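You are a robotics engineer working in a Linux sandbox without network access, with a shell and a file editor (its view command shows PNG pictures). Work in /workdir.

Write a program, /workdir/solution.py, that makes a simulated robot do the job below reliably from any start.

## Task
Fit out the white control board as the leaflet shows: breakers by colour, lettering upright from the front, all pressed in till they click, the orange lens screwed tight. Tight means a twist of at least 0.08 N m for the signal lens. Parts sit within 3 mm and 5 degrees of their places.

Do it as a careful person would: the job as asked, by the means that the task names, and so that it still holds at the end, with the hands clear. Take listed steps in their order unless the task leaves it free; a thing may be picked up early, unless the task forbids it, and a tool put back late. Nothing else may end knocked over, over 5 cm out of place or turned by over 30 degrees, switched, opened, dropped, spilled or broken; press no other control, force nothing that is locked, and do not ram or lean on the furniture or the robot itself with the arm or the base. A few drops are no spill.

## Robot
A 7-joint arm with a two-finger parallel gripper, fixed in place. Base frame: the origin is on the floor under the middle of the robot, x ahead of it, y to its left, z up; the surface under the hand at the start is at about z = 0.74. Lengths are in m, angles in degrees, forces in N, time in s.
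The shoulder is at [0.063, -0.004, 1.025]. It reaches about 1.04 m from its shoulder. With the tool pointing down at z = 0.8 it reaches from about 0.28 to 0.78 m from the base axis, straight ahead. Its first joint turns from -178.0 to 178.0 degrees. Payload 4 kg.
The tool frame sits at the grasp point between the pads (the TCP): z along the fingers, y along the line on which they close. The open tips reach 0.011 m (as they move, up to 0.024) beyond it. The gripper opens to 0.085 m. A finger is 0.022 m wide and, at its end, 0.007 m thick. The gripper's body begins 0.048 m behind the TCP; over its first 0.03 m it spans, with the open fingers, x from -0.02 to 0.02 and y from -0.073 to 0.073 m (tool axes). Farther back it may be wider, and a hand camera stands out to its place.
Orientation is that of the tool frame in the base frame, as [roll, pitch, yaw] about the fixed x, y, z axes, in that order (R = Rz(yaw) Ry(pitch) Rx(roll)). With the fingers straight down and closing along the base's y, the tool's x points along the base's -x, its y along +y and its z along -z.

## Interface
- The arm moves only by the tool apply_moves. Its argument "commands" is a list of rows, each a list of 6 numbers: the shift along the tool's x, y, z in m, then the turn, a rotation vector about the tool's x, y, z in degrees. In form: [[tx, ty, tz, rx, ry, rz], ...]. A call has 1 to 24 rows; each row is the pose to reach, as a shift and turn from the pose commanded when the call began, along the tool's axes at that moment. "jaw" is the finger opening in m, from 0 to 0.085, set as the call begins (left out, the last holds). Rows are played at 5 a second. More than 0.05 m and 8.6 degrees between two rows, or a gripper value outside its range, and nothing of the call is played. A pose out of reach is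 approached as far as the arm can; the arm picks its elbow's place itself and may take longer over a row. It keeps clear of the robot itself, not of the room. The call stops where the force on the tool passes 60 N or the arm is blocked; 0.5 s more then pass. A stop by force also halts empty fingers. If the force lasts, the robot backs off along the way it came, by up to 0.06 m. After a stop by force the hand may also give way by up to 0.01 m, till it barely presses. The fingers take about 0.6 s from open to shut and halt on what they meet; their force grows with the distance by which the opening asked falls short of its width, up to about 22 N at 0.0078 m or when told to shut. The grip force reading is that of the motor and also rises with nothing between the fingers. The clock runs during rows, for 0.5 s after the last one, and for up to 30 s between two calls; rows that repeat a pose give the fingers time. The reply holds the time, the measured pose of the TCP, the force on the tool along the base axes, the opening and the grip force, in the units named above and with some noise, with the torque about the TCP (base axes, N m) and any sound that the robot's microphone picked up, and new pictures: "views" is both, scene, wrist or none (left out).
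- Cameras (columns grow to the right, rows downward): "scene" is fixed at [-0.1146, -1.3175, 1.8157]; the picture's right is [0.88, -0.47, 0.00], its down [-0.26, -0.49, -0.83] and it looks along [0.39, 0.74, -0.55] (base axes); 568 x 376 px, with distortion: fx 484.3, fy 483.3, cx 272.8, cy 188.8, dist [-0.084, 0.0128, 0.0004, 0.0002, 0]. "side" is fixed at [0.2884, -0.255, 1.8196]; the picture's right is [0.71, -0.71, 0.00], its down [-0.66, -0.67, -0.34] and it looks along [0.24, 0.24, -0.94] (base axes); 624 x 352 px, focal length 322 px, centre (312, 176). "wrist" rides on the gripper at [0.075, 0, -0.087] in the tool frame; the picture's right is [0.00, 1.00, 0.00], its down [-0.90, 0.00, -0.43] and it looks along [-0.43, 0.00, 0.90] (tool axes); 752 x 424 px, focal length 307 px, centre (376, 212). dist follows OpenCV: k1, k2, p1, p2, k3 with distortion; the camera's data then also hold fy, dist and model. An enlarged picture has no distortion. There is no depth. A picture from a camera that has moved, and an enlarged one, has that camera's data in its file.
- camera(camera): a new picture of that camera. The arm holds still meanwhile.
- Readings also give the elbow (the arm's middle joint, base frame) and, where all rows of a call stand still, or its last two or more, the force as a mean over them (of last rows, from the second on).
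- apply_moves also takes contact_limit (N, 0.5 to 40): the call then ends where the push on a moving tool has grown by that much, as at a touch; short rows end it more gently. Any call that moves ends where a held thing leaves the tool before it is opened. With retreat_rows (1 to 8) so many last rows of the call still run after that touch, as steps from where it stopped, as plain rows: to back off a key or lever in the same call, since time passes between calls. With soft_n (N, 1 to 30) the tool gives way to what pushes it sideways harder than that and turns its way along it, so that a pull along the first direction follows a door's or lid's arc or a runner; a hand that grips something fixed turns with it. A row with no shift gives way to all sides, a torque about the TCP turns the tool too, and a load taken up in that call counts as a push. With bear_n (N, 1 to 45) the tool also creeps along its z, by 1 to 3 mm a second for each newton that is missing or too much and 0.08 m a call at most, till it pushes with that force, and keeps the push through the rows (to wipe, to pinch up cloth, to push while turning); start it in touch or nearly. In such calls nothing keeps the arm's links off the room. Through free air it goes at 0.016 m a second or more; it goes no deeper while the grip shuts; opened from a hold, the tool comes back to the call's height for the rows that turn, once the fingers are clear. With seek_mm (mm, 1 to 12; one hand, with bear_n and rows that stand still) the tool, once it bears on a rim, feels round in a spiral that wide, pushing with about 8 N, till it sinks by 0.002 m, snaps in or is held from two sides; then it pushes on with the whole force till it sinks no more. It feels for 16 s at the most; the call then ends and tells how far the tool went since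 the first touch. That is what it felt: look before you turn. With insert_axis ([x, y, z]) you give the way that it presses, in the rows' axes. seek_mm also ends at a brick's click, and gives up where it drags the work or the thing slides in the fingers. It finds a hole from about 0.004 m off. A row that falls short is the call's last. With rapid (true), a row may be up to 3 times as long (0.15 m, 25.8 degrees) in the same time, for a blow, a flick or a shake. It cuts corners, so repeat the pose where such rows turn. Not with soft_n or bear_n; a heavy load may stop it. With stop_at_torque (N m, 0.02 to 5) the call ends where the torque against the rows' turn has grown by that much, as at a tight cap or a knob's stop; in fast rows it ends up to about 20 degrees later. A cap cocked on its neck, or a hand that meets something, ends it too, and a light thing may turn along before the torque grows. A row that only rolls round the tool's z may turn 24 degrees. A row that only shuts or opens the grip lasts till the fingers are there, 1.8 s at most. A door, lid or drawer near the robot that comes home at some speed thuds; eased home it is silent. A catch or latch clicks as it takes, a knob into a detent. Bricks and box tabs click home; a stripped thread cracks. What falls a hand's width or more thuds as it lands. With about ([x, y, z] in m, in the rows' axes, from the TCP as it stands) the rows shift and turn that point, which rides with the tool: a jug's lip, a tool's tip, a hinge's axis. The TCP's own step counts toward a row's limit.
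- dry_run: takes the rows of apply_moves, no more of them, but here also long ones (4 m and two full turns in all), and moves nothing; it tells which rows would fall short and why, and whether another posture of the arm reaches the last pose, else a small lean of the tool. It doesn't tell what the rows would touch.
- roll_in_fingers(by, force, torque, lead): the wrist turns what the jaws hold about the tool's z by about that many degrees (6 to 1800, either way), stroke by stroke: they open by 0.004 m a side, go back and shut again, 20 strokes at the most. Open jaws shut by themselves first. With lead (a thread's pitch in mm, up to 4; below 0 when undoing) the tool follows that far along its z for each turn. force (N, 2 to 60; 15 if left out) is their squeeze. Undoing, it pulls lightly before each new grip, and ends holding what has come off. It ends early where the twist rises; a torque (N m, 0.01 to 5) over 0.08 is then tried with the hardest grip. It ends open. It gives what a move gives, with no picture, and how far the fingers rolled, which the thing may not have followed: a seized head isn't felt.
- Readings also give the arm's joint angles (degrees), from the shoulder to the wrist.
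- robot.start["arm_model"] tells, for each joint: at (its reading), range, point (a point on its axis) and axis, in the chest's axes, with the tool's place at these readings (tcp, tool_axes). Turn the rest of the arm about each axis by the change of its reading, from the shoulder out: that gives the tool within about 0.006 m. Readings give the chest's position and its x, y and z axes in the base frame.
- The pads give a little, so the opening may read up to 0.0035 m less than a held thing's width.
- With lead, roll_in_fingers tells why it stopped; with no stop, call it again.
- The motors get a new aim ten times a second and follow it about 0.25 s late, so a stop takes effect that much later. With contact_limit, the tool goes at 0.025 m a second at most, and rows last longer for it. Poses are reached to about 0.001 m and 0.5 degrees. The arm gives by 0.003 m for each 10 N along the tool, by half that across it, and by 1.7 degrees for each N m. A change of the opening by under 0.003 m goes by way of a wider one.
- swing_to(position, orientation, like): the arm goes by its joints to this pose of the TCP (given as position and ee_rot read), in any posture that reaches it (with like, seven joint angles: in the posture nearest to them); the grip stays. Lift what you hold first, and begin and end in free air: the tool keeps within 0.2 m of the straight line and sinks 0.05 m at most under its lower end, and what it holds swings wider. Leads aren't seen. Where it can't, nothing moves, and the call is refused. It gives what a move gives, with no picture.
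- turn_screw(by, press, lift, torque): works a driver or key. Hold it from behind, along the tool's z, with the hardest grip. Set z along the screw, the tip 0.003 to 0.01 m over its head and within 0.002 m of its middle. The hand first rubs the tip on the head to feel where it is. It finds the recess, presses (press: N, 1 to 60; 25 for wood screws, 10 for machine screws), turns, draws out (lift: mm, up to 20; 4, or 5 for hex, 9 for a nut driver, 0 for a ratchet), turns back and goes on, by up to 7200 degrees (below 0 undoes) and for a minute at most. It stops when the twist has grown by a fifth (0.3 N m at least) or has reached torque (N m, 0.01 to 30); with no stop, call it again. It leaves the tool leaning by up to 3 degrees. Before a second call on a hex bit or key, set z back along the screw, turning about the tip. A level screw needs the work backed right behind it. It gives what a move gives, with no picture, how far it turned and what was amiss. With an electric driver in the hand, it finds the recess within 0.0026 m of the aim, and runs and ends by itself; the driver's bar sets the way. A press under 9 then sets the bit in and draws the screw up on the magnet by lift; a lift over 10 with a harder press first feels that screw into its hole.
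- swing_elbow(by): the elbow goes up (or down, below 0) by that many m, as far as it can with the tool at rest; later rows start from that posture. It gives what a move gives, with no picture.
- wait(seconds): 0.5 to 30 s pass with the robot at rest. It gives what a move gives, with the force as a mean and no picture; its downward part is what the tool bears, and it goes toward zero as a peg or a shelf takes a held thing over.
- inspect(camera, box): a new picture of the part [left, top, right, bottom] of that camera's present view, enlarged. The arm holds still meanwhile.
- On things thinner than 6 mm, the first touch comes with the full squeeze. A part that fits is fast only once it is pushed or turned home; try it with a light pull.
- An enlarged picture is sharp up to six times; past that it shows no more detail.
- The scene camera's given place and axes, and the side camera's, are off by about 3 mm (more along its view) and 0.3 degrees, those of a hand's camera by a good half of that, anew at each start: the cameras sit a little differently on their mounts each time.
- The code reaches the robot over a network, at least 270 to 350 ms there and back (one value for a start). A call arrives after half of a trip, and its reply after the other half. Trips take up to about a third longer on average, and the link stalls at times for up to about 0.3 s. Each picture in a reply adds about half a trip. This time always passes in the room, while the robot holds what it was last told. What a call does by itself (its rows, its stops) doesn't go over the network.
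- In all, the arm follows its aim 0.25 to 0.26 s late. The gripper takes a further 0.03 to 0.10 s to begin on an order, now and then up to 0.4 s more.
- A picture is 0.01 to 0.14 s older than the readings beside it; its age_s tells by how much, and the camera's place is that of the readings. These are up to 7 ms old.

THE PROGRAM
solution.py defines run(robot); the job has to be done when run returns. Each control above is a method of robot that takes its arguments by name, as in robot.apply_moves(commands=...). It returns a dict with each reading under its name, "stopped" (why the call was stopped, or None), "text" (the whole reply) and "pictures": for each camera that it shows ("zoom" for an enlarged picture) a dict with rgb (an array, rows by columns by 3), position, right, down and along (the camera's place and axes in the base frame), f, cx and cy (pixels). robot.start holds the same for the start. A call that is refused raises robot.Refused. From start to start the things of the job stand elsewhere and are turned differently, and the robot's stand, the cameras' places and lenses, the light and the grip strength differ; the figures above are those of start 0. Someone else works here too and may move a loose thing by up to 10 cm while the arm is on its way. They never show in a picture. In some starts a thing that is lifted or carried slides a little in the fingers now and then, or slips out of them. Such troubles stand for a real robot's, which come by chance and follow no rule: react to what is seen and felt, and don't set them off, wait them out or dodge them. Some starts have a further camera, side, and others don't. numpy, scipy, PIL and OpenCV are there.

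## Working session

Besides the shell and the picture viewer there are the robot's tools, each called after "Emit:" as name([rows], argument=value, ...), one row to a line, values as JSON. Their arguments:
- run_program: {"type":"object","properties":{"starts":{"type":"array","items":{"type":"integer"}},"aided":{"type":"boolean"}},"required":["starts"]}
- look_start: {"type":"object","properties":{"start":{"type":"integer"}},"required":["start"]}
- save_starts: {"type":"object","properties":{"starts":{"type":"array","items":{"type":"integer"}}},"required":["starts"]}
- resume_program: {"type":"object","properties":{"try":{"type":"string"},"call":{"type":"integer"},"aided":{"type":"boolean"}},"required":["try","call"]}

Start 0 reads:
time: 0.0
position: [0.3695, 0.2736, 1.0776]
ee_rot: [-180.0, 0.0, 180.0]
force: [-0.2, 0.6, 0.3]
moment: [0.0, 0.02, -0.04]
opening: 0.0853
grasp_force: 0.1
joint angles: [33.8, 14.5, -9.9, 84.1, 2.5, 81.7, 136.2]
elbow: [0.1476, 0.0528, 1.4314]
chest position: [-0.0, -0.0001, 1.0249]
chest axes: [[1.0, -0.0002, 0.0], [0.0002, 1.0, 0.0], [0.0, 0.0, 1.0]]
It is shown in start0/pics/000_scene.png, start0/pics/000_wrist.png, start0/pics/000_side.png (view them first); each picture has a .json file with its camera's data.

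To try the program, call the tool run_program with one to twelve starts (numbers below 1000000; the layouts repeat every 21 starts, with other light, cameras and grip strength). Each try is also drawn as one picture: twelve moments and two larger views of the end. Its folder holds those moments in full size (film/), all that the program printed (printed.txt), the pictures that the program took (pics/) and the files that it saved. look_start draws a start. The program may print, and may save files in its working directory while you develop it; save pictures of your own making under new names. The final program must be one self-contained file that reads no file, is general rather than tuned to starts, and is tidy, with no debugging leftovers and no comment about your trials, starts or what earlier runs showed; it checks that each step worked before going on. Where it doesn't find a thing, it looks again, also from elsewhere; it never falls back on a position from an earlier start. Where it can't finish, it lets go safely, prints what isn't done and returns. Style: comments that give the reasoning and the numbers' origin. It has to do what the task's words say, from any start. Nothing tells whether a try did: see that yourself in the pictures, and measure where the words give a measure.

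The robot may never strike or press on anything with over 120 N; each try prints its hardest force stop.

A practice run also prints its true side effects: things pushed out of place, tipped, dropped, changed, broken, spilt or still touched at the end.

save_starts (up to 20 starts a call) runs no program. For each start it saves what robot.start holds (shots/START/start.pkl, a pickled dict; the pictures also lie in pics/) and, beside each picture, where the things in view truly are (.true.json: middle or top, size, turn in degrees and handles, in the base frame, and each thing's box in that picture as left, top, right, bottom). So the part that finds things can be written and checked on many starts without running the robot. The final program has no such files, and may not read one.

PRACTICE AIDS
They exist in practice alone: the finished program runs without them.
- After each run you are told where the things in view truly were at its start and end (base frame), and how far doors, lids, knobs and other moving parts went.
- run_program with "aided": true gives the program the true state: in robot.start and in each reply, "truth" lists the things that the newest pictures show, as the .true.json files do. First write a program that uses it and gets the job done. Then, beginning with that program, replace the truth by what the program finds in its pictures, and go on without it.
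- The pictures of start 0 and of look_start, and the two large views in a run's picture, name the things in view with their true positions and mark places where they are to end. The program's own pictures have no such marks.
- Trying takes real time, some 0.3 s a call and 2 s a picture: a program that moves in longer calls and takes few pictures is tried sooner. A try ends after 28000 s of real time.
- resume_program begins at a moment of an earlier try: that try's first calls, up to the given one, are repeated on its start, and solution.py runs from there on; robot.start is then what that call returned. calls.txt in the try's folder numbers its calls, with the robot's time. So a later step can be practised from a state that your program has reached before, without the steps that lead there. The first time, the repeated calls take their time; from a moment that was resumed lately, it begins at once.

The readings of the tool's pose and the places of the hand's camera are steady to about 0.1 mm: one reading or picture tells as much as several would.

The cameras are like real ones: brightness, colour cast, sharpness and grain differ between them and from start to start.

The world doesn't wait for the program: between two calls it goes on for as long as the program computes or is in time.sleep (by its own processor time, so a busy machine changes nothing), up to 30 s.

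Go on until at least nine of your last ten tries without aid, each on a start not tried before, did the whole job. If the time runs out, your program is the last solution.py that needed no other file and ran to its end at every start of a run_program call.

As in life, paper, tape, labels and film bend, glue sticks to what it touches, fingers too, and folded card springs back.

```bash
cd /workdir; ls -laR . | head -50; cat start0/pics/*.json; nproc; free -g; python3 --version
```

```text
.:
total 16
drwxr-xr-x  4 agent agent 4096 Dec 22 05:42 .
drwxr-xr-x 22 root  root  4096 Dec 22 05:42 ..
drwxr-xr-x  2 agent agent 4096 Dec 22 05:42 pics
drwxr-xr-x  3 agent agent 4096 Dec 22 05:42 start0

./pics:
total 8
drwxr-xr-x 2 agent agent 4096 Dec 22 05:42 .
drwxr-xr-x 4 agent agent 4096 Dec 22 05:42 ..

./start0:
total 12
drwxr-xr-x 3 agent agent 4096 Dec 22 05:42 .
drwxr-xr-x 4 agent agent 4096 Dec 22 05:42 ..
drwxr-xr-x 2 agent agent 4096 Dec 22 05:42 pics

./start0/pics:
total 1096
drwxr-xr-x 2 agent agent   4096 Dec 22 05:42 .
drwxr-xr-x 3 agent agent   4096 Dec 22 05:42 ..
-rw-r--r-- 1 agent agent    274 Jan  1  1970 000_scene.json
-rw-r--r-- 1 agent agent 340252 Jan  1  1970 000_scene.png
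-rw-r--r-- 1 agent agent    198 Jan  1  1970 000_side.json
-rw-r--r-- 1 agent agent 344784 Jan  1  1970 000_side.png
-rw-r--r-- 1 agent agent    197 Jan  1  1970 000_wrist.json
-rw-r--r-- 1 agent agent 407343 Jan  1  1970 000_wrist.png
{"position": [-0.1146, -1.3175, 1.8157], "right": [0.884, -0.4676, 0.0], "down": [-0.2581, -0.488, -0.8338], "along": [0.3899, 0.7371, -0.552], "f": 484.3, "cx": 272.8, "cy": 188.8, "fy": 483.3, "dist": [-0.084, 0.0128, 0.0004, 0.0002, 0], "model": "radial", "age_s": 0.109}{"position": [0.2884, -0.255, 1.8196], "right": [0.7085, -0.7057, 0.0], "down": [-0.6645, -0.6672, -0.3365], "along": [0.2375, 0.2384, -0.9417], "f": 322.4, "cx": 312.0, "cy": 176.0, "age_s": 0.092}{"position": [0.2951, 0.2728, 1.1639], "right": [0.0008, 1.0, -0.0008], "down": [0.9029, -0.0004, 0.4297], "along": [0.4297, -0.0011, -0.9029], "f": 306.8, "cx": 376.0, "cy": 212.0, "age_s": 0.123}2
               total        used        free      shared  buff/cache   available
Mem:               3           0           3           0           0           3
Swap:              0           0           0
Python 3.13.15
```

View /workdir/start0/pics/000_scene.png

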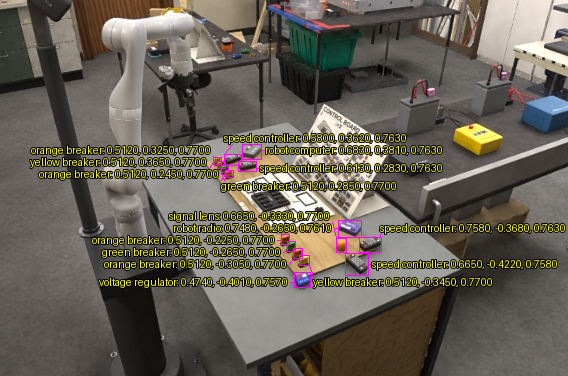

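View /workdir/start0/pics/000_wrist.png

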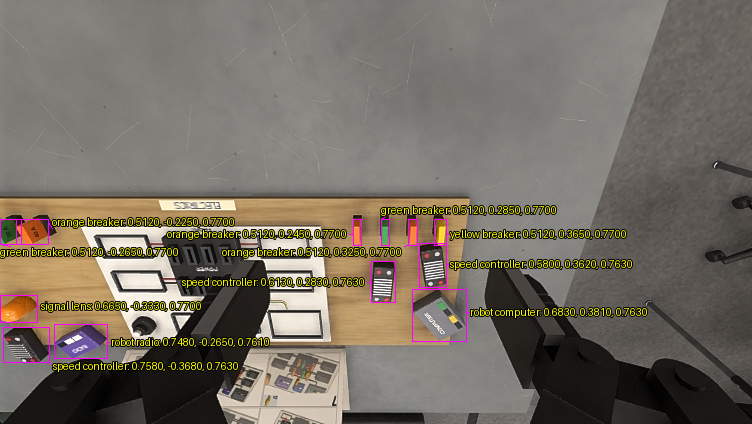

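View /workdir/start0/pics/000_side.png

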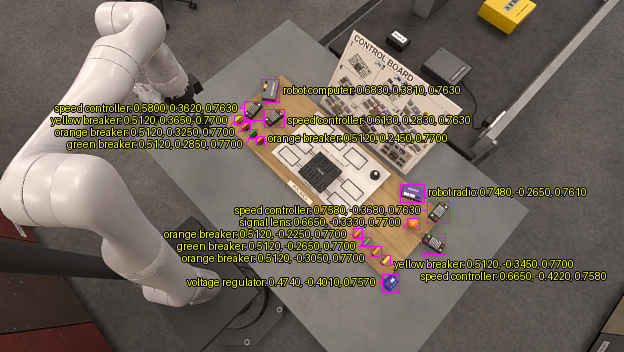

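Emit:
save_starts(starts=[0,1,2,3,4,5,6,7,8,9,10])

```text
shots/0: start.pkl, pics/000_scene.true.json, pics/000_wrist.true.json, pics/000_side.true.json
shots/1: start.pkl, pics/000_scene.true.json, pics/000_wrist.true.json, pics/000_side.true.json
shots/2: start.pkl, pics/000_scene.true.json, pics/000_wrist.true.json, pics/000_side.true.json
shots/3: start.pkl, pics/000_scene.true.json, pics/000_wrist.true.json, pics/000_side.true.json
shots/4: start.pkl, pics/000_scene.true.json, pics/000_wrist.true.json, pics/000_side.true.json
shots/5: start.pkl, pics/000_scene.true.json, pics/000_wrist.true.json, pics/000_side.true.json
shots/6: start.pkl, pics/000_scene.true.json, pics/000_wrist.true.json, pics/000_side.true.json
shots/7: start.pkl, pics/000_scene.true.json, pics/000_wrist.true.json, pics/000_side.true.json
shots/8: start.pkl, pics/000_scene.true.json, pics/000_wrist.true.json, pics/000_side.true.json
shots/9: start.pkl, pics/000_scene.true.json, pics/000_wrist.true.json, pics/000_side.true.json
shots/10: start.pkl, pics/000_scene.true.json, pics/000_wrist.true.json, pics/000_side.true.json
```

Emit:
look_start(start=1)

```text
time: 0.0
position: [0.4449, 0.1167, 1.0801]
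ee_rot: [179.9, 0.1, 179.9]
force: [-0.6, 0.4, -0.2]
moment: [0.02, -0.04, -0.04]
opening: 0.0856
grasp_force: 0.1
joint angles: [-27.0, 23.8, -65.4, 84.5, 21.6, 85.4, 141.7]
elbow: [0.2019, -0.0849, 1.4092]
chest position: [-0.0, -0.0001, 1.0246]
chest axes: [[1.0, -0.0002, 0.0], [0.0002, 1.0, 0.0], [0.0, 0.0, 1.0]]
pictures: runs/002_start1/pics/000_scene.png, runs/002_start1/pics/000_wrist.png, runs/002_start1/pics/000_side.png
```

```bash
cd /workdir; ls -R shots/0; cat shots/0/pics/000_scene.true.json; echo; python3 -c "
import pickle
s=pickle.load(open('shots/0/start.pkl','rb'))
for k,v in s.items():
    if k=='pictures':
        for n,p in v.items():
            print(n,{a:(b.shape if a=='rgb' else b) for a,b in p.items()})
    else: print(k,':',v)
"; pip list 2>/dev/null
```

```text
shots/0:
pics
start.pkl

shots/0/pics:
000_scene.json
000_scene.png
000_scene.true.json
000_side.json
000_side.png
000_side.true.json
000_wrist.json
000_wrist.png
000_wrist.true.json
{"time_s": 0.0, "things": [{"name": "orange breaker", "centre": [0.512, 0.245, 0.77], "size": [0.01, 0.03, 0.034], "yaw": -90.0, "tilt": 0, "foot_top_z": [0.753, 0.787], "box": [225, 170, 233, 177]}, {"name": "green breaker", "centre": [0.512, -0.265, 0.77], "size": [0.01, 0.03, 0.034], "yaw": -90.0, "tilt": 0, "foot_top_z": [0.753, 0.787], "box": [287, 241, 295, 251]}, {"name": "yellow breaker", "centre": [0.512, 0.365, 0.77], "size": [0.01, 0.03, 0.034], "yaw": -90.0, "tilt": 0, "foot_top_z": [0.753, 0.787], "box": [213, 157, 221, 164]}, {"name": "orange breaker", "centre": [0.512, -0.305, 0.77], "size": [0.01, 0.03, 0.034], "yaw": -90.0, "tilt": 0, "foot_top_z": [0.753, 0.787], "box": [293, 248, 302, 258]}, {"name": "orange breaker", "centre": [0.512, 0.325, 0.77], "size": [0.01, 0.03, 0.034], "yaw":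 -90.0, "tilt": 0, "foot_top_z": [0.753, 0.787], "box": [217, 161, 225, 168]}, {"name": "yellow breaker", "centre": [0.512, -0.345, 0.77], "size": [0.01, 0.03, 0.034], "yaw": -90.0, "tilt": 0, "foot_top_z": [0.753, 0.787], "box": [299, 255, 309, 265]}, {"name": "green breaker", "centre": [0.512, 0.285, 0.77], "size": [0.01, 0.03, 0.034], "yaw": -90.0, "tilt": 0, "foot_top_z": [0.753, 0.787], "box": [221, 165, 228, 172]}, {"name": "orange breaker", "centre": [0.512, -0.225, 0.77], "size": [0.01, 0.03, 0.034], "yaw": -90.0, "tilt": 0, "foot_top_z": [0.753, 0.787], "box": [281, 234, 289, 244]}, {"name": "speed controller", "centre": [0.58, 0.362, 0.763], "size": [0.07, 0.034, 0.024], "yaw": 11.0, "tilt": 0, "foot_top_z": [0.751, 0.775], "box": [224, 154, 241, 165]}, {"name": "speed controller", "centre": [0.613, 0.283, 0.763], "size": [0.07, 0.034, 0.024], "yaw": -4.0, "tilt": 0, "foot_top_z": [0.751, 0.775], "box": [238, 161, 256, 171]}, {"name": "speed controller", "centre": [0.665, -0.422, 0.758], "size": [0.07, 0.034, 0.024], "yaw": -79.0, "tilt": 10, "foot_top_z": [0.74, 0.776], "box": [345, 253, 368, 275]}, {"name": "speed controller", "centre": [0.758, -0.368, 0.763], "size": [0.07, 0.034, 0.024], "yaw": 1.0, "tilt": 0, "foot_top_z": [0.751, 0.775], "box": [359, 237, 381, 252]}, {"name": "robot computer", "centre": [0.683, 0.381, 0.763], "size": [0.084, 0.056, 0.024], "yaw": -143.0, "tilt": 0, "foot_top_z": [0.751, 0.775], "box": [242, 144, 261, 159]}, {"name": "voltage regulator", "centre": [0.474, -0.401, 0.757], "size": [0.044, 0.032, 0.02], "yaw": 179.0, "tilt": 30, "foot_top_z": [0.74, 0.773], "box": [294, 272, 310, 287]}, {"name": "robot radio", "centre": [0.748, -0.265, 0.761], "size": [0.07, 0.044, 0.02], "yaw": -63.0, "tilt": 0, "foot_top_z": [0.751, 0.771],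 "box": [338, 220, 361, 237]}, {"name": "signal lens", "centre": [0.665, -0.333, 0.77], "size": [0.032, 0.032, 0.037], "yaw": 16.0, "tilt": 0, "foot_top_z": [0.751, 0.788], "box": [336, 238, 346, 252]}]}
stopped : None
text : time: 0.0
position: [0.3695, 0.2736, 1.0776]
ee_rot: [-180.0, 0.0, 180.0]
force: [-0.2, 0.6, 0.3]
moment: [0.0, 0.02, -0.04]
opening: 0.0853
grasp_force: 0.1
joint angles: [33.8, 14.5, -9.9, 84.1, 2.5, 81.7, 136.2]
elbow: [0.1476, 0.0528, 1.4314]
chest position: [-0.0, -0.0001, 1.0249]
chest axes: [[1.0, -0.0002, 0.0], [0.0002, 1.0, 0.0], [0.0, 0.0, 1.0]]
time : 0.0
position : [0.3695, 0.2736, 1.0776]
ee_rot : [-180.0, 0.0, 180.0]
force : [-0.2, 0.6, 0.3]
moment : [0.0, 0.02, -0.04]
opening : 0.0853
grasp_force : 0.1
joint angles : [33.8, 14.5, -9.9, 84.1, 2.5, 81.7, 136.2]
elbow : [0.1476, 0.0528, 1.4314]
chest position : [-0.0, -0.0001, 1.0249]
chest axes : [[1.0, -0.0002, 0.0], [0.0002, 1.0, 0.0], [0.0, 0.0, 1.0]]
scene {'position': array([-0.1146, -1.3175,  1.8157]), 'right': array([ 0.884 , -0.4676,  0.    ]), 'down': array([-0.2581, -0.488 , -0.8338]), 'along': array([ 0.3899,  0.7371, -0.552 ]), 'f': 484.3, 'cx': 272.8, 'cy': 188.8, 'fy': 483.3, 'dist': array([-0.084 ,  0.0128,  0.0004,  0.0002,  0.    ]), 'model': 'radial', 'age_s': 0.109, 'rgb': (376, 568, 3)}
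wrist {'position': array([0.2951, 0.2728, 1.1639]), 'right': array([ 8.e-04,  1.e+00, -8.e-04]), 'down': array([ 9.029e-01, -4.000e-04,  4.297e-01]), 'along': array([ 0.4297, -0.0011, -0.9029]), 'f': 306.8, 'cx': 376.0, 'cy': 212.0, 'age_s': 0.123, 'rgb': (424, 752, 3)}
side {'position': array([ 0.2884, -0.255 ,  1.8196]), 'right': array([ 0.7085, -0.7057,  0.    ]), 'down': array([-0.6645, -0.6672, -0.3365]), 'along': array([ 0.2375,  0.2384, -0.9417]), 'f': 322.4, 'cx': 312.0, 'cy': 176.0, 'age_s': 0.092, 'rgb': (352, 624, 3)}
arm_model : {'at': [33.81, 14.5, -9.95, 84.07, 2.5, 81.65, 136.17], 'range': [[-175.0, 175.0], [-126.0, 126.0], [-175.0, 175.0], [2.0, 145.0], [-175.0, 175.0], [-117.0, 117.0], [-175.0, 175.0]], 'point': [[0.06, 0.0, -0.1284], [0.063, -0.0045, 0.0], [0.1103, 0.0195, 0.2037], [0.1497, 0.0535, 0.4076], [0.2941, 0.2009, 0.3776], [0.3696, 0.2735, 0.3623], [0.3695, 0.2737, 0.1948]], 'axis': [[0.0, 0.0, 1.0], [-0.5564, 0.8309, 0.0], [-0.208, -0.1393, -0.9682], [-0.687, 0.7253, 0.0432], [-0.714, -0.6849, 0.1452], [-0.6923, 0.7216, 0.0], [0.0001, 0.0, 1.0]], 'slides': [False, False, False, False, False, False, False], 'tcp': [0.3695, 0.2736, 0.0528], 'tool_axes': [[-1.0, 0.0003, 0.0001], [0.0003, 1.0, 0.0], [-0.0001, 0.0, -1.0]]}
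```

View /workdir/runs/002_start1/pics/000_wrist.png

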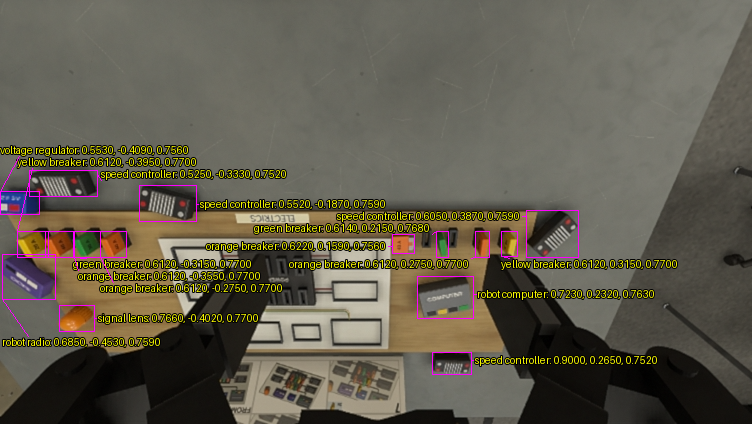

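View /workdir/runs/002_start1/pics/000_scene.png

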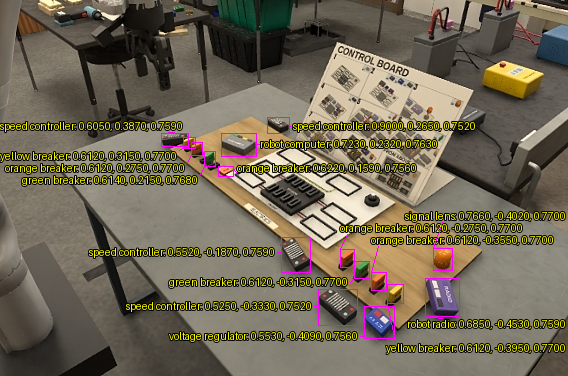

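Emit:
save_starts(starts=[11,12,13,14,15,16,17,18,19,20,21,22])

```text
shots/11: start.pkl, pics/000_scene.true.json, pics/000_wrist.true.json, pics/000_side.true.json
shots/12: start.pkl, pics/000_scene.true.json, pics/000_wrist.true.json, pics/000_side.true.json
shots/13: start.pkl, pics/000_scene.true.json, pics/000_wrist.true.json, pics/000_side.true.json
shots/14: start.pkl, pics/000_scene.true.json, pics/000_wrist.true.json, pics/000_side.true.json
shots/15: start.pkl, pics/000_scene.true.json, pics/000_wrist.true.json, pics/000_side.true.json
shots/16: start.pkl, pics/000_scene.true.json, pics/000_wrist.true.json, pics/000_side.true.json
shots/17: start.pkl, pics/000_scene.true.json, pics/000_wrist.true.json, pics/000_side.true.json
shots/18: start.pkl, pics/000_scene.true.json, pics/000_wrist.true.json, pics/000_side.true.json
shots/19: start.pkl, pics/000_scene.true.json, pics/000_wrist.true.json, pics/000_side.true.json
shots/20: start.pkl, pics/000_scene.true.json, pics/000_wrist.true.json, pics/000_side.true.json
shots/21: start.pkl, pics/000_scene.true.json, pics/000_wrist.true.json, pics/000_side.true.json
shots/22: start.pkl, pics/000_scene.true.json, pics/000_wrist.true.json, pics/000_side.true.json
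```

```bash
cd /workdir; cat > tab.py <<'E'
import json,glob,pickle,sys
for s in map(int,sys.argv[1:]):
    st=pickle.load(open(f'shots/{s}/start.pkl','rb'))
    T={}
    for f in glob.glob(f'shots/{s}/pics/*.true.json'):
        for t in json.load(open(f))['things']:
            T[(t['name'],tuple(t['centre']))]=t
    print('start',s,st['position'],st['ee_rot'],list(st['pictures']),len(T), st['chest position'])
    for k in sorted(T):
        t=T[k]
        print('   ',t['name'][:10].ljust(10),t['centre'],t['yaw'],t['tilt'],t['foot_top_z'],[ (a,b) for a,b in t.items() if a not in('name','centre','size','yaw','tilt','foot_top_z','box')] or '')
E
python3 tab.py 1 2 3 4 5 6 7 8 9 10
```

```text
start 1 [0.4449, 0.1167, 1.0801] [179.9, 0.1, 179.9] ['scene', 'wrist', 'side'] 16 [-0.0, -0.0001, 1.0246]
    green brea [0.612, -0.315, 0.77] -90.0 0 [0.753, 0.787] 
    green brea [0.614, 0.215, 0.768] -78.0 0 [0.751, 0.785] 
    orange bre [0.612, -0.355, 0.77] -90.0 0 [0.753, 0.787] 
    orange bre [0.612, -0.275, 0.77] -90.0 0 [0.753, 0.787] 
    orange bre [0.612, 0.275, 0.77] -90.0 0 [0.753, 0.787] 
    orange bre [0.622, 0.159, 0.756] 138.0 90 [0.751, 0.761] 
    robot comp [0.723, 0.232, 0.763] 104.0 0 [0.751, 0.775] 
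    robot radi [0.685, -0.453, 0.759] -131.0 13 [0.74, 0.778] 
    signal len [0.766, -0.402, 0.77] 86.0 0 [0.751, 0.788] 
    speed cont [0.525, -0.333, 0.752] 89.0 0 [0.74, 0.764] 
    speed cont [0.552, -0.187, 0.759] -106.0 16 [0.74, 0.778] 
    speed cont [0.605, 0.387, 0.759] -41.0 11 [0.74, 0.777] 
    speed cont [0.9, 0.265, 0.752] -94.0 0 [0.74, 0.764] 
    voltage re [0.553, -0.409, 0.756] 86.0 24 [0.74, 0.771] 
    yellow bre [0.612, -0.395, 0.77] -90.0 0 [0.753, 0.787] 
    yellow bre [0.612, 0.315, 0.77] -90.0 0 [0.753, 0.787] 
start 2 [0.4581, -0.0398, 1.0386] [-180.0, 0.0, 180.0] ['scene', 'wrist', 'side'] 16 [0.0001, -0.0, 1.0251]
    green brea [0.512, -0.315, 0.77] -90.0 0 [0.753, 0.787] 
    green brea [0.512, 0.235, 0.77] -90.0 0 [0.753, 0.787] 
    orange bre [0.512, -0.355, 0.77] -90.0 0 [0.753, 0.787] 
    orange bre [0.512, -0.275, 0.77] -90.0 0 [0.753, 0.787] 
    orange bre [0.512, 0.195, 0.77] -90.0 0 [0.753, 0.787] 
    orange bre [0.512, 0.275, 0.77] -90.0 0 [0.753, 0.787] 
    robot comp [0.589, 0.221, 0.763] 100.0 0 [0.751, 0.775] 
    robot radi [0.534, -0.465, 0.75] 4.0 0 [0.74, 0.76] 
    signal len [0.64, -0.395, 0.77] -90.0 0 [0.751, 0.788] 
    speed cont [0.422, -0.211, 0.752] 46.0 0 [0.74, 0.764] 
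    speed cont [0.426, 0.047, 0.752] -92.0 0 [0.74, 0.764] 
    speed cont [0.457, -0.364, 0.758] -90.0 27 [0.74, 0.777] 
    speed cont [0.468, 0.375, 0.758] 36.0 26 [0.74, 0.777] 
    voltage re [0.785, -0.314, 0.757] -64.0 18 [0.74, 0.774] 
    yellow bre [0.512, -0.395, 0.77] -90.0 0 [0.753, 0.787] 
    yellow bre [0.512, 0.315, 0.77] -90.0 0 [0.753, 0.787] 
start 3 [0.2335, 0.3962, 1.0654] [-180.0, 0.0, -180.0] ['scene', 'wrist', 'side'] 16 [-0.0001, 0.0, 1.0248]
    green brea [0.505, 0.506, 0.763] 90.0 53 [0.748, 0.777] 
    green brea [0.512, -0.065, 0.77] -90.0 0 [0.753, 0.787] 
    orange bre [0.512, -0.105, 0.77] -90.0 0 [0.753, 0.787] 
    orange bre [0.512, -0.025, 0.77] -90.0 0 [0.753, 0.787] 
    orange bre [0.512, 0.445, 0.77] -90.0 0 [0.753, 0.787] 
    orange bre [0.512, 0.528, 0.771] -90.0 13 [0.754, 0.789] 
    robot comp [0.515, 0.653, 0.758] -49.0 7 [0.74, 0.776] 
    robot radi [0.764, -0.124, 0.761] 57.0 0 [0.751, 0.771] 
    signal len [0.685, -0.157, 0.77] -160.0 0 [0.751, 0.788] 
    speed cont [0.417, 0.06, 0.752] -99.0 0 [0.74, 0.764] 
    speed cont [0.421, 0.209, 0.752] 93.0 0 [0.74, 0.764] 
    speed cont [0.604, 0.552, 0.763] -14.0 0 [0.751, 0.775] 
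    speed cont [0.628, -0.218, 0.752] -176.0 0 [0.74, 0.764] 
    voltage re [0.429, -0.016, 0.75] 78.0 0 [0.74, 0.76] 
    yellow bre [0.512, -0.145, 0.77] -90.0 0 [0.753, 0.787] 
    yellow bre [0.512, 0.565, 0.77] -90.0 0 [0.753, 0.787] 
start 4 [0.4755, -0.189, 1.0273] [180.0, 0.0, -180.0] ['scene', 'wrist', 'side'] 16 [0.0001, -0.0001, 1.0249]
    green brea [0.512, -0.365, 0.77] -90.0 0 [0.753, 0.787] 
    green brea [0.512, 0.185, 0.77] -90.0 0 [0.753, 0.787] 
    orange bre [0.492, 0.12, 0.756] -123.0 90 [0.751, 0.761] 
    orange bre [0.512, -0.405, 0.77] -90.0 0 [0.753, 0.787] 
    orange bre [0.512, -0.325, 0.77] -90.0 0 [0.753, 0.787] 
    orange bre [0.512, 0.225, 0.77] -90.0 0 [0.753, 0.787] 
    robot comp [0.633, 0.296, 0.763] 47.0 0 [0.751, 0.775] 
    robot radi [0.537, -0.533, 0.75] -124.0 0 [0.74, 0.76] 
    signal len [0.64, -0.445, 0.77] -90.0 0 [0.751, 0.788] 
    speed cont [0.418, -0.053, 0.752] 67.0 0 [0.74, 0.764] 
    speed cont [0.428, -0.433, 0.752] 88.0 0 [0.74, 0.764] 
    speed cont [0.617, 0.203, 0.763] -15.0 0 [0.751, 0.775] 
    speed cont [0.752, 0.207, 0.763] 130.0 0 [0.751, 0.775] 
    voltage re [0.806, -0.342, 0.75] 175.0 0 [0.74, 0.76] 
    yellow bre [0.512, -0.445, 0.77] -90.0 0 [0.753, 0.787] 
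    yellow bre [0.512, 0.265, 0.77] -90.0 0 [0.753, 0.787] 
start 5 [0.4322, 0.1573, 1.0363] [180.0, 0.0, -180.0] ['scene', 'wrist', 'side'] 16 [-0.0, -0.0001, 1.0248]
    green brea [0.512, -0.365, 0.77] -90.0 0 [0.753, 0.787] 
    green brea [0.512, 0.185, 0.77] -90.0 0 [0.753, 0.787] 
    orange bre [0.512, -0.405, 0.77] -90.0 0 [0.753, 0.787] 
    orange bre [0.512, -0.325, 0.77] -90.0 0 [0.753, 0.787] 
    orange bre [0.512, 0.225, 0.77] -90.0 0 [0.753, 0.787] 
    orange bre [0.526, 0.116, 0.756] -104.0 90 [0.751, 0.761] 
    robot comp [0.696, 0.296, 0.763] 131.0 0 [0.751, 0.775] 
    robot radi [0.429, -0.238, 0.756] -39.0 8 [0.74, 0.772] 
    signal len [0.636, -0.454, 0.77] 36.0 0 [0.751, 0.788] 
    speed cont [0.425, -0.319, 0.752] 175.0 0 [0.74, 0.764] 
    speed cont [0.608, 0.195, 0.763] 146.0 0 [0.751, 0.775] 
    speed cont [0.617, -0.324, 0.763] 149.0 0 [0.751, 0.775] 
    speed cont [0.709, 0.172, 0.763] -104.0 0 [0.751, 0.775] 
    voltage re [0.422, -0.433, 0.75] 51.0 0 [0.74, 0.76] 
    yellow bre [0.512, 0.265, 0.77] -90.0 0 [0.753, 0.787] 
    yellow bre [0.55, -0.445, 0.756] -180.0 90 [0.751, 0.761] 
start 6 [0.3829, -0.2549, 1.0948] [-180.0, 0.0, -180.0] ['scene', 'wrist', 'side'] 16 [-0.0001, 0.0, 1.0249]
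    green brea [0.512, -0.365, 0.77] -90.0 0 [0.753, 0.787] 
    green brea [0.521, 0.206, 0.763] -90.0 53 [0.748, 0.777] 
    orange bre [0.512, -0.405, 0.77] -90.0 0 [0.753, 0.787] 
    orange bre [0.512, -0.325, 0.77] -90.0 0 [0.753, 0.787] 
    orange bre [0.512, 0.228, 0.771] -90.0 14 [0.754, 0.789] 
    orange bre [0.528, 0.123, 0.756] -177.0 90 [0.751, 0.761] 
    robot comp [0.703, 0.278, 0.763] -171.0 0 [0.751, 0.775] 
    robot radi [0.684, -0.527, 0.756] 114.0 9 [0.74, 0.772] 
    signal len [0.64, -0.445, 0.77] -90.0 0 [0.751, 0.788] 
    speed cont [0.432, -0.336, 0.752] -104.0 0 [0.74, 0.764] 
    speed cont [0.434, 0.2, 0.758] -143.0 9 [0.74, 0.776] 
    speed cont [0.596, 0.339, 0.752] 160.0 0 [0.74, 0.764] 
    speed cont [0.815, -0.446, 0.752] 8.0 0 [0.74, 0.764] 
    voltage re [0.795, -0.345, 0.755] -114.0 22 [0.74, 0.77] 
    yellow bre [0.512, 0.265, 0.77] -90.0 0 [0.753, 0.787] 
    yellow bre [0.523, -0.463, 0.768] 88.0 0 [0.751, 0.785] 
start 7 [0.4554, -0.0683, 1.0683] [-180.0, 0.0, -180.0] ['scene', 'wrist', 'side'] 16 [-0.0, 0.0001, 1.0247]
    green brea [0.512, -0.364, 0.771] -88.0 5 [0.754, 0.788] 
    green brea [0.512, 0.185, 0.77] -90.0 0 [0.753, 0.787] 
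    orange bre [0.512, 0.145, 0.77] -90.0 0 [0.753, 0.787] 
    orange bre [0.512, 0.225, 0.77] -90.0 0 [0.753, 0.787] 
    orange bre [0.519, -0.294, 0.756] 93.0 90 [0.751, 0.761] 
    orange bre [0.525, -0.385, 0.764] -88.0 49 [0.749, 0.779] 
    robot comp [0.52, 0.328, 0.76] 90.0 11 [0.74, 0.78] 
    robot radi [0.796, -0.386, 0.757] 117.0 11 [0.74, 0.773] 
    signal len [0.64, -0.445, 0.77] -90.0 0 [0.751, 0.788] 
    speed cont [0.436, 0.311, 0.752] -140.0 0 [0.74, 0.764] 
    speed cont [0.444, 0.161, 0.752] 91.0 0 [0.74, 0.764] 
    speed cont [0.463, -0.505, 0.758] 152.0 23 [0.74, 0.775] 
    speed cont [0.772, -0.52, 0.752] 165.0 0 [0.74, 0.764] 
    voltage re [0.632, -0.508, 0.757] 79.0 17 [0.74, 0.773] 
    yellow bre [0.512, -0.445, 0.77] -90.0 0 [0.753, 0.787] 
    yellow bre [0.512, 0.265, 0.77] -90.0 0 [0.753, 0.787] 
start 8 [0.4402, 0.1342, 1.009] [179.9, 0.1, -180.0] ['scene', 'wrist', 'side'] 16 [0.0001, -0.0, 1.0247]
    green brea [0.512, -0.465, 0.77] -90.0 0 [0.753, 0.787] 
    green brea [0.512, 0.085, 0.77] -90.0 0 [0.753, 0.787] 
    orange bre [0.512, -0.505, 0.77] -90.0 0 [0.753, 0.787] 
    orange bre [0.512, -0.425, 0.77] -90.0 0 [0.753, 0.787] 
    orange bre [0.512, 0.045, 0.77] -90.0 0 [0.753, 0.787] 
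    orange bre [0.512, 0.125, 0.77] -90.0 0 [0.753, 0.787] 
    robot comp [0.761, 0.083, 0.763] -132.0 0 [0.751, 0.775] 
    robot radi [0.444, -0.315, 0.756] 104.0 18 [0.74, 0.772] 
    signal len [0.736, -0.548, 0.77] 88.0 0 [0.751, 0.788] 
    speed cont [0.418, -0.541, 0.752] -4.0 0 [0.74, 0.764] 
    speed cont [0.419, -0.132, 0.752] 9.0 0 [0.74, 0.764] 
    speed cont [0.653, 0.18, 0.763] -20.0 0 [0.751, 0.775] 
    speed cont [0.672, -0.615, 0.759] 51.0 11 [0.74, 0.778] 
    voltage re [0.525, -0.62, 0.75] 80.0 0 [0.74, 0.76] 
    yellow bre [0.488, 0.189, 0.756] -99.0 90 [0.751, 0.761] 
    yellow bre [0.495, -0.573, 0.756] -93.0 90 [0.751, 0.761] 
start 9 [0.459, 0.0305, 1.0214] [-180.0, 0.1, 180.0] ['scene', 'wrist', 'side'] 16 [-0.0, -0.0002, 1.0248]
    green brea [0.562, -0.365, 0.77] -90.0 0 [0.753, 0.787] 
    green brea [0.562, 0.185, 0.77] -90.0 0 [0.753, 0.787] 
    orange bre [0.562, -0.405, 0.77] -90.0 0 [0.753, 0.787] 
    orange bre [0.562, -0.325, 0.77] -90.0 0 [0.753, 0.787] 
    orange bre [0.562, 0.225, 0.77] -90.0 0 [0.753, 0.787] 
    orange bre [0.577, 0.116, 0.756] -38.0 90 [0.751, 0.761] 
    robot comp [0.677, 0.308, 0.763] 103.0 0 [0.751, 0.775] 
    robot radi [0.791, -0.463, 0.761] 56.0 0 [0.751, 0.771] 
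    signal len [0.71, -0.432, 0.77] 33.0 0 [0.751, 0.788] 
    speed cont [0.468, -0.17, 0.752] -145.0 0 [0.74, 0.764] 
    speed cont [0.47, 0.207, 0.752] -66.0 0 [0.74, 0.764] 
    speed cont [0.514, 0.346, 0.752] 143.0 0 [0.74, 0.764] 
    speed cont [0.701, -0.511, 0.752] -5.0 0 [0.74, 0.764] 
    voltage re [0.505, -0.468, 0.757] -116.0 18 [0.74, 0.774] 
    yellow bre [0.562, -0.445, 0.77] -90.0 0 [0.753, 0.787] 
    yellow bre [0.562, 0.265, 0.77] -90.0 0 [0.753, 0.787] 
start 10 [0.4572, 0.0501, 1.0923] [-180.0, 0.1, 179.9] ['scene', 'wrist', 'side'] 16 [0.0, 0.0001, 1.0249]
    green brea [0.512, -0.365, 0.77] -90.0 0 [0.753, 0.787] 
    green brea [0.512, 0.185, 0.77] -90.0 0 [0.753, 0.787] 
    orange bre [0.512, -0.405, 0.77] -90.0 0 [0.753, 0.787] 
    orange bre [0.512, -0.325, 0.77] -90.0 0 [0.753, 0.787] 
    orange bre [0.512, 0.145, 0.77] -90.0 0 [0.753, 0.787] 
    orange bre [0.512, 0.225, 0.77] -90.0 0 [0.753, 0.787] 
    robot comp [0.47, 0.353, 0.752] 28.0 0 [0.74, 0.764] 
    robot radi [0.705, -0.324, 0.761] 42.0 0 [0.751, 0.771] 
    signal len [0.64, -0.445, 0.77] -90.0 0 [0.751, 0.788] 
    speed cont [0.442, -0.472, 0.752] -77.0 0 [0.74, 0.764] 
    speed cont [0.445, 0.114, 0.752] -92.0 0 [0.74, 0.764] 
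    speed cont [0.603, 0.324, 0.76] 44.0 14 [0.74, 0.781] 
    speed cont [0.8, -0.479, 0.758] 126.0 10 [0.74, 0.776] 
    voltage re [0.622, -0.337, 0.761] 58.0 0 [0.751, 0.771] 
    yellow bre [0.512, -0.445, 0.77] -90.0 0 [0.753, 0.787] 
    yellow bre [0.512, 0.265, 0.77] -90.0 0 [0.753, 0.787] 
```

```bash
cd /workdir; python3 tab.py 11 12 13 14 15 16 17 18 19 20 21 22 | awk '/^start/ || !/-90.0 0 \[0.753, 0.787\]/'
```

```text
start 11 [0.4763, 0.262, 1.0597] [-180.0, 0.0, 180.0] ['scene', 'wrist', 'side'] 16 [-0.0, 0.0001, 1.0247]
    robot comp [0.601, 0.38, 0.763] 156.0 0 [0.751, 0.775] 
    robot radi [0.777, -0.192, 0.76] 160.0 15 [0.74, 0.78] 
    signal len [0.695, -0.264, 0.77] -43.0 0 [0.751, 0.788] 
    speed cont [0.413, -0.235, 0.752] 54.0 0 [0.74, 0.764] 
    speed cont [0.52, 0.519, 0.761] 21.0 19 [0.74, 0.782] 
    speed cont [0.614, -0.286, 0.763] 20.0 0 [0.751, 0.775] 
    speed cont [0.741, 0.471, 0.763] 165.0 0 [0.751, 0.775] 
    voltage re [0.797, -0.294, 0.75] -107.0 0 [0.74, 0.76] 
start 12 [0.4517, -0.3025, 1.0399] [-180.0, 0.0, 180.0] ['scene', 'wrist', 'side'] 16 [-0.0001, -0.0002, 1.0248]
    orange bre [0.457, 0.198, 0.75] 177.0 107 [0.74, 0.76] 
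    robot comp [0.763, 0.178, 0.763] 35.0 0 [0.751, 0.775] 
    robot radi [0.434, -0.343, 0.756] -13.0 9 [0.74, 0.772] 
    signal len [0.63, -0.499, 0.77] 152.0 0 [0.751, 0.788] 
    speed cont [0.417, -0.258, 0.752] -58.0 0 [0.74, 0.764] 
    speed cont [0.505, 0.299, 0.752] 47.0 0 [0.74, 0.764] 
    speed cont [0.59, 0.296, 0.758] 71.0 10 [0.74, 0.776] 
    speed cont [0.766, -0.416, 0.763] 120.0 0 [0.751, 0.775] 
    voltage re [0.597, -0.405, 0.761] -150.0 0 [0.751, 0.771] 
start 13 [0.473, 0.2045, 1.0385] [-180.0, 0.0, -180.0] ['scene', 'wrist', 'side'] 16 [-0.0001, -0.0, 1.0247]
    robot comp [0.768, 0.307, 0.763] 105.0 0 [0.751, 0.775] 
    robot radi [0.485, -0.433, 0.75] 127.0 0 [0.74, 0.76] 
    signal len [0.64, -0.345, 0.77] -90.0 0 [0.751, 0.788] 
    speed cont [0.416, -0.136, 0.752] 143.0 0 [0.74, 0.764] 
    speed cont [0.447, 0.375, 0.759] 55.0 12 [0.74, 0.778] 
    speed cont [0.587, -0.435, 0.752] 106.0 0 [0.74, 0.764] 
    speed cont [0.62, 0.372, 0.763] 10.0 0 [0.751, 0.775] 
    voltage re [0.682, -0.218, 0.761] 133.0 0 [0.751, 0.771] 
    yellow bre [0.532, -0.412, 0.745] -141.0 90 [0.74, 0.75] 
start 14 [0.4726, -0.0744, 1.0846] [180.0, 0.0, -180.0] ['scene', 'wrist', 'side'] 16 [-0.0001, -0.0001, 1.0249]
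    orange bre [0.495, 0.305, 0.756] -106.0 90 [0.751, 0.761] 
    robot comp [0.607, 0.519, 0.761] 160.0 14 [0.74, 0.783] 
    robot radi [0.419, -0.139, 0.75] -27.0 0 [0.74, 0.76] 
    signal len [0.64, -0.245, 0.77] -90.0 0 [0.751, 0.788] 
    speed cont [0.422, 0.155, 0.752] 92.0 0 [0.74, 0.764] 
    speed cont [0.649, -0.126, 0.763] -135.0 0 [0.751, 0.775] 
    speed cont [0.67, -0.32, 0.758] 103.0 10 [0.74, 0.777] 
    speed cont [0.725, 0.475, 0.763] 122.0 0 [0.751, 0.775] 
    voltage re [0.818, -0.142, 0.75] -22.0 0 [0.74, 0.76] 
start 15 [0.4698, -0.2735, 1.0422] [180.0, 0.0, 180.0] ['scene', 'wrist', 'side'] 16 [0.0002, 0.0001, 1.0247]
    green brea [0.512, -0.368, 0.771] -90.0 14 [0.754, 0.789] 
    orange bre [0.517, -0.346, 0.763] -90.0 53 [0.748, 0.777] 
    robot comp [0.744, 0.258, 0.763] -141.0 0 [0.751, 0.775] 
    robot radi [0.773, -0.357, 0.761] -53.0 17 [0.74, 0.782] 
    signal len [0.623, -0.43, 0.77] 68.0 0 [0.751, 0.788] 
    speed cont [0.445, -0.511, 0.752] -4.0 0 [0.74, 0.764] 
    speed cont [0.521, 0.324, 0.758] -180.0 25 [0.74, 0.776] 
    speed cont [0.619, 0.147, 0.763] 84.0 0 [0.751, 0.775] 
    speed cont [0.692, -0.486, 0.763] 81.0 0 [0.751, 0.775] 
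    voltage re [0.812, -0.458, 0.75] 106.0 0 [0.74, 0.76] 
start 16 [0.5272, -0.1398, 1.0106] [-180.0, 0.1, -180.0] ['scene', 'wrist', 'side'] 16 [-0.0001, -0.0, 1.0249]
    robot comp [0.748, 0.394, 0.763] -45.0 0 [0.751, 0.775] 
    robot radi [0.607, -0.333, 0.75] 148.0 0 [0.74, 0.76] 
    signal len [0.716, -0.25, 0.77] 92.0 0 [0.751, 0.788] 
    speed cont [0.428, 0.015, 0.752] -44.0 0 [0.74, 0.764] 
    speed cont [0.524, -0.326, 0.758] -105.0 10 [0.74, 0.776] 
    speed cont [0.596, 0.366, 0.763] -68.0 0 [0.751, 0.775] 
    speed cont [0.643, 0.499, 0.763] -140.0 0 [0.751, 0.775] 
    voltage re [0.424, -0.128, 0.75] 87.0 0 [0.74, 0.76] 
    yellow bre [0.549, 0.457, 0.756] 176.0 90 [0.751, 0.761] 
start 17 [0.3449, 0.3039, 1.0187] [-180.0, 0.0, 180.0] ['scene', 'wrist', 'side'] 16 [-0.0, 0.0001, 1.0247]
    robot comp [0.759, 0.291, 0.763] 10.0 0 [0.751, 0.775] 
    robot radi [0.811, -0.294, 0.75] -22.0 0 [0.74, 0.76] 
    signal len [0.693, -0.336, 0.77] -66.0 0 [0.751, 0.788] 
    speed cont [0.413, 0.247, 0.752] -92.0 0 [0.74, 0.764] 
    speed cont [0.465, -0.408, 0.759] 115.0 28 [0.74, 0.777] 
    speed cont [0.663, 0.326, 0.763] -174.0 0 [0.751, 0.775] 
    speed cont [0.713, -0.267, 0.763] -174.0 0 [0.751, 0.775] 
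    voltage re [0.555, -0.431, 0.75] 66.0 0 [0.74, 0.76] 
start 18 [0.4602, -0.079, 1.0716] [-180.0, 0.0, -180.0] ['scene', 'wrist', 'side'] 16 [-0.0001, 0.0001, 1.0249]
    orange bre [0.415, 0.168, 0.745] -175.0 90 [0.74, 0.75] 
    robot comp [0.718, 0.213, 0.763] 5.0 0 [0.751, 0.775] 
    robot radi [0.529, -0.53, 0.756] -127.0 10 [0.74, 0.772] 
    signal len [0.64, -0.445, 0.77] -90.0 0 [0.751, 0.788] 
    speed cont [0.42, -0.379, 0.752] 91.0 0 [0.74, 0.764] 
    speed cont [0.569, -0.349, 0.763] 65.0 0 [0.751, 0.775] 
    speed cont [0.58, 0.17, 0.763] -86.0 0 [0.751, 0.775] 
    speed cont [0.612, 0.289, 0.763] -12.0 0 [0.751, 0.775] 
    voltage re [0.751, -0.417, 0.761] 45.0 0 [0.751, 0.771] 
start 19 [0.4557, -0.0596, 1.0703] [180.0, 0.0, -180.0] ['scene', 'wrist', 'side'] 16 [0.0001, 0.0, 1.0249]
    robot comp [0.591, 0.297, 0.763] 32.0 0 [0.751, 0.775] 
    robot radi [0.638, -0.325, 0.761] 91.0 0 [0.751, 0.771] 
    signal len [0.64, -0.445, 0.77] -90.0 0 [0.751, 0.788] 
    speed cont [0.436, 0.185, 0.752] -59.0 0 [0.74, 0.764] 
    speed cont [0.534, -0.544, 0.752] -49.0 0 [0.74, 0.764] 
    speed cont [0.702, 0.287, 0.763] -144.0 0 [0.751, 0.775] 
    speed cont [0.711, -0.519, 0.758] 35.0 11 [0.74, 0.776] 
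    voltage re [0.789, -0.372, 0.75] 88.0 0 [0.74, 0.76] 
start 20 [0.4953, -0.2239, 1.0011] [180.0, 0.0, 180.0] ['scene', 'wrist', 'side'] 16 [-0.0, -0.0001, 1.0247]
    orange bre [0.519, 0.165, 0.756] 126.0 90 [0.751, 0.761] 
    robot comp [0.422, 0.179, 0.758] -42.0 7 [0.74, 0.776] 
    robot radi [0.792, -0.457, 0.757] -75.0 13 [0.74, 0.773] 
    signal len [0.64, -0.395, 0.77] -90.0 0 [0.751, 0.788] 
    speed cont [0.431, -0.246, 0.752] -47.0 0 [0.74, 0.764] 
    speed cont [0.581, 0.353, 0.763] 22.0 0 [0.751, 0.775] 
    speed cont [0.7, 0.193, 0.763] -69.0 0 [0.751, 0.775] 
    speed cont [0.801, -0.356, 0.752] -100.0 0 [0.74, 0.764] 
    voltage re [0.601, -0.465, 0.756] 40.0 13 [0.74, 0.772] 
start 21 [0.5209, 0.0523, 1.0222] [-180.0, 0.1, 180.0] ['scene', 'wrist', 'side'] 16 [0.0001, 0.0, 1.0249]
    robot comp [0.683, 0.381, 0.763] -143.0 0 [0.751, 0.775] 
    robot radi [0.748, -0.265, 0.761] -63.0 0 [0.751, 0.771] 
    signal len [0.665, -0.333, 0.77] 16.0 0 [0.751, 0.788] 
    speed cont [0.58, 0.362, 0.763] 11.0 0 [0.751, 0.775] 
    speed cont [0.613, 0.283, 0.763] -4.0 0 [0.751, 0.775] 
    speed cont [0.665, -0.422, 0.758] -79.0 10 [0.74, 0.776] 
    speed cont [0.758, -0.368, 0.763] 1.0 0 [0.751, 0.775] 
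    voltage re [0.474, -0.401, 0.757] 179.0 30 [0.74, 0.773] 
start 22 [0.5351, 0.0335, 0.9918] [180.0, 0.1, 179.9] ['scene', 'wrist', 'side'] 16 [-0.0001, -0.0, 1.0248]
    green brea [0.614, 0.215, 0.768] -78.0 0 [0.751, 0.785] 
    orange bre [0.622, 0.159, 0.756] 138.0 90 [0.751, 0.761] 
    robot comp [0.723, 0.232, 0.763] 104.0 0 [0.751, 0.775] 
    robot radi [0.685, -0.453, 0.759] -131.0 13 [0.74, 0.778] 
    signal len [0.766, -0.402, 0.77] 86.0 0 [0.751, 0.788] 
    speed cont [0.525, -0.333, 0.752] 89.0 0 [0.74, 0.764] 
    speed cont [0.552, -0.187, 0.759] -106.0 16 [0.74, 0.778] 
    speed cont [0.605, 0.387, 0.759] -41.0 11 [0.74, 0.777] 
    speed cont [0.9, 0.265, 0.752] -94.0 0 [0.74, 0.764] 
    voltage re [0.553, -0.409, 0.756] 86.0 24 [0.74, 0.771] 
```

```bash
cd /workdir; python3 -c "
import pickle,cv2,numpy as np
ims=[]
for s in range(0,12):
    st=pickle.load(open(f'shots/{s}/start.pkl','rb'))
    im=st['pictures']['scene']['rgb']; print(s,im.shape,st['pictures']['wrist']['rgb'].shape,st['pictures']['wrist']['f'],st['pictures']['scene']['position'])
    ims.append(cv2.resize(im,(568,376)))
M=np.vstack([np.hstack(ims[i:i+3]) for i in range(0,12,3)])
cv2.imwrite('m.png',M[...,::-1])
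"
```

```text
0 (376, 568, 3) (424, 752, 3) 306.8 [-0.1146 -1.3175  1.8157]
1 (376, 568, 3) (424, 752, 3) 306.8 [ 0.0906 -0.6548  1.4229]
2 (376, 568, 3) (424, 752, 3) 306.8 [ 0.2792 -0.7005  1.5602]
3 (376, 568, 3) (424, 752, 3) 306.8 [ 0.3167 -0.4856  1.5504]
4 (376, 568, 3) (424, 752, 3) 306.8 [0.3055 0.5084 1.5993]
5 (376, 568, 3) (424, 752, 3) 306.8 [ 0.1963 -0.7739  1.3918]
6 (376, 568, 3) (424, 752, 3) 306.8 [0.3107 0.6256 1.5248]
7 (376, 568, 3) (424, 752, 3) 306.8 [ 0.0766 -0.7921  1.5217]
8 (376, 568, 3) (424, 752, 3) 306.8 [ 0.0622 -0.75    1.5463]
9 (376, 568, 3) (424, 752, 3) 306.8 [ 0.1147 -0.7263  1.5538]
10 (376, 568, 3) (424, 752, 3) 306.8 [0.0103 0.6526 1.4511]
11 (376, 568, 3) (424, 752, 3) 306.8 [ 0.1902 -0.6108  1.5116]
```

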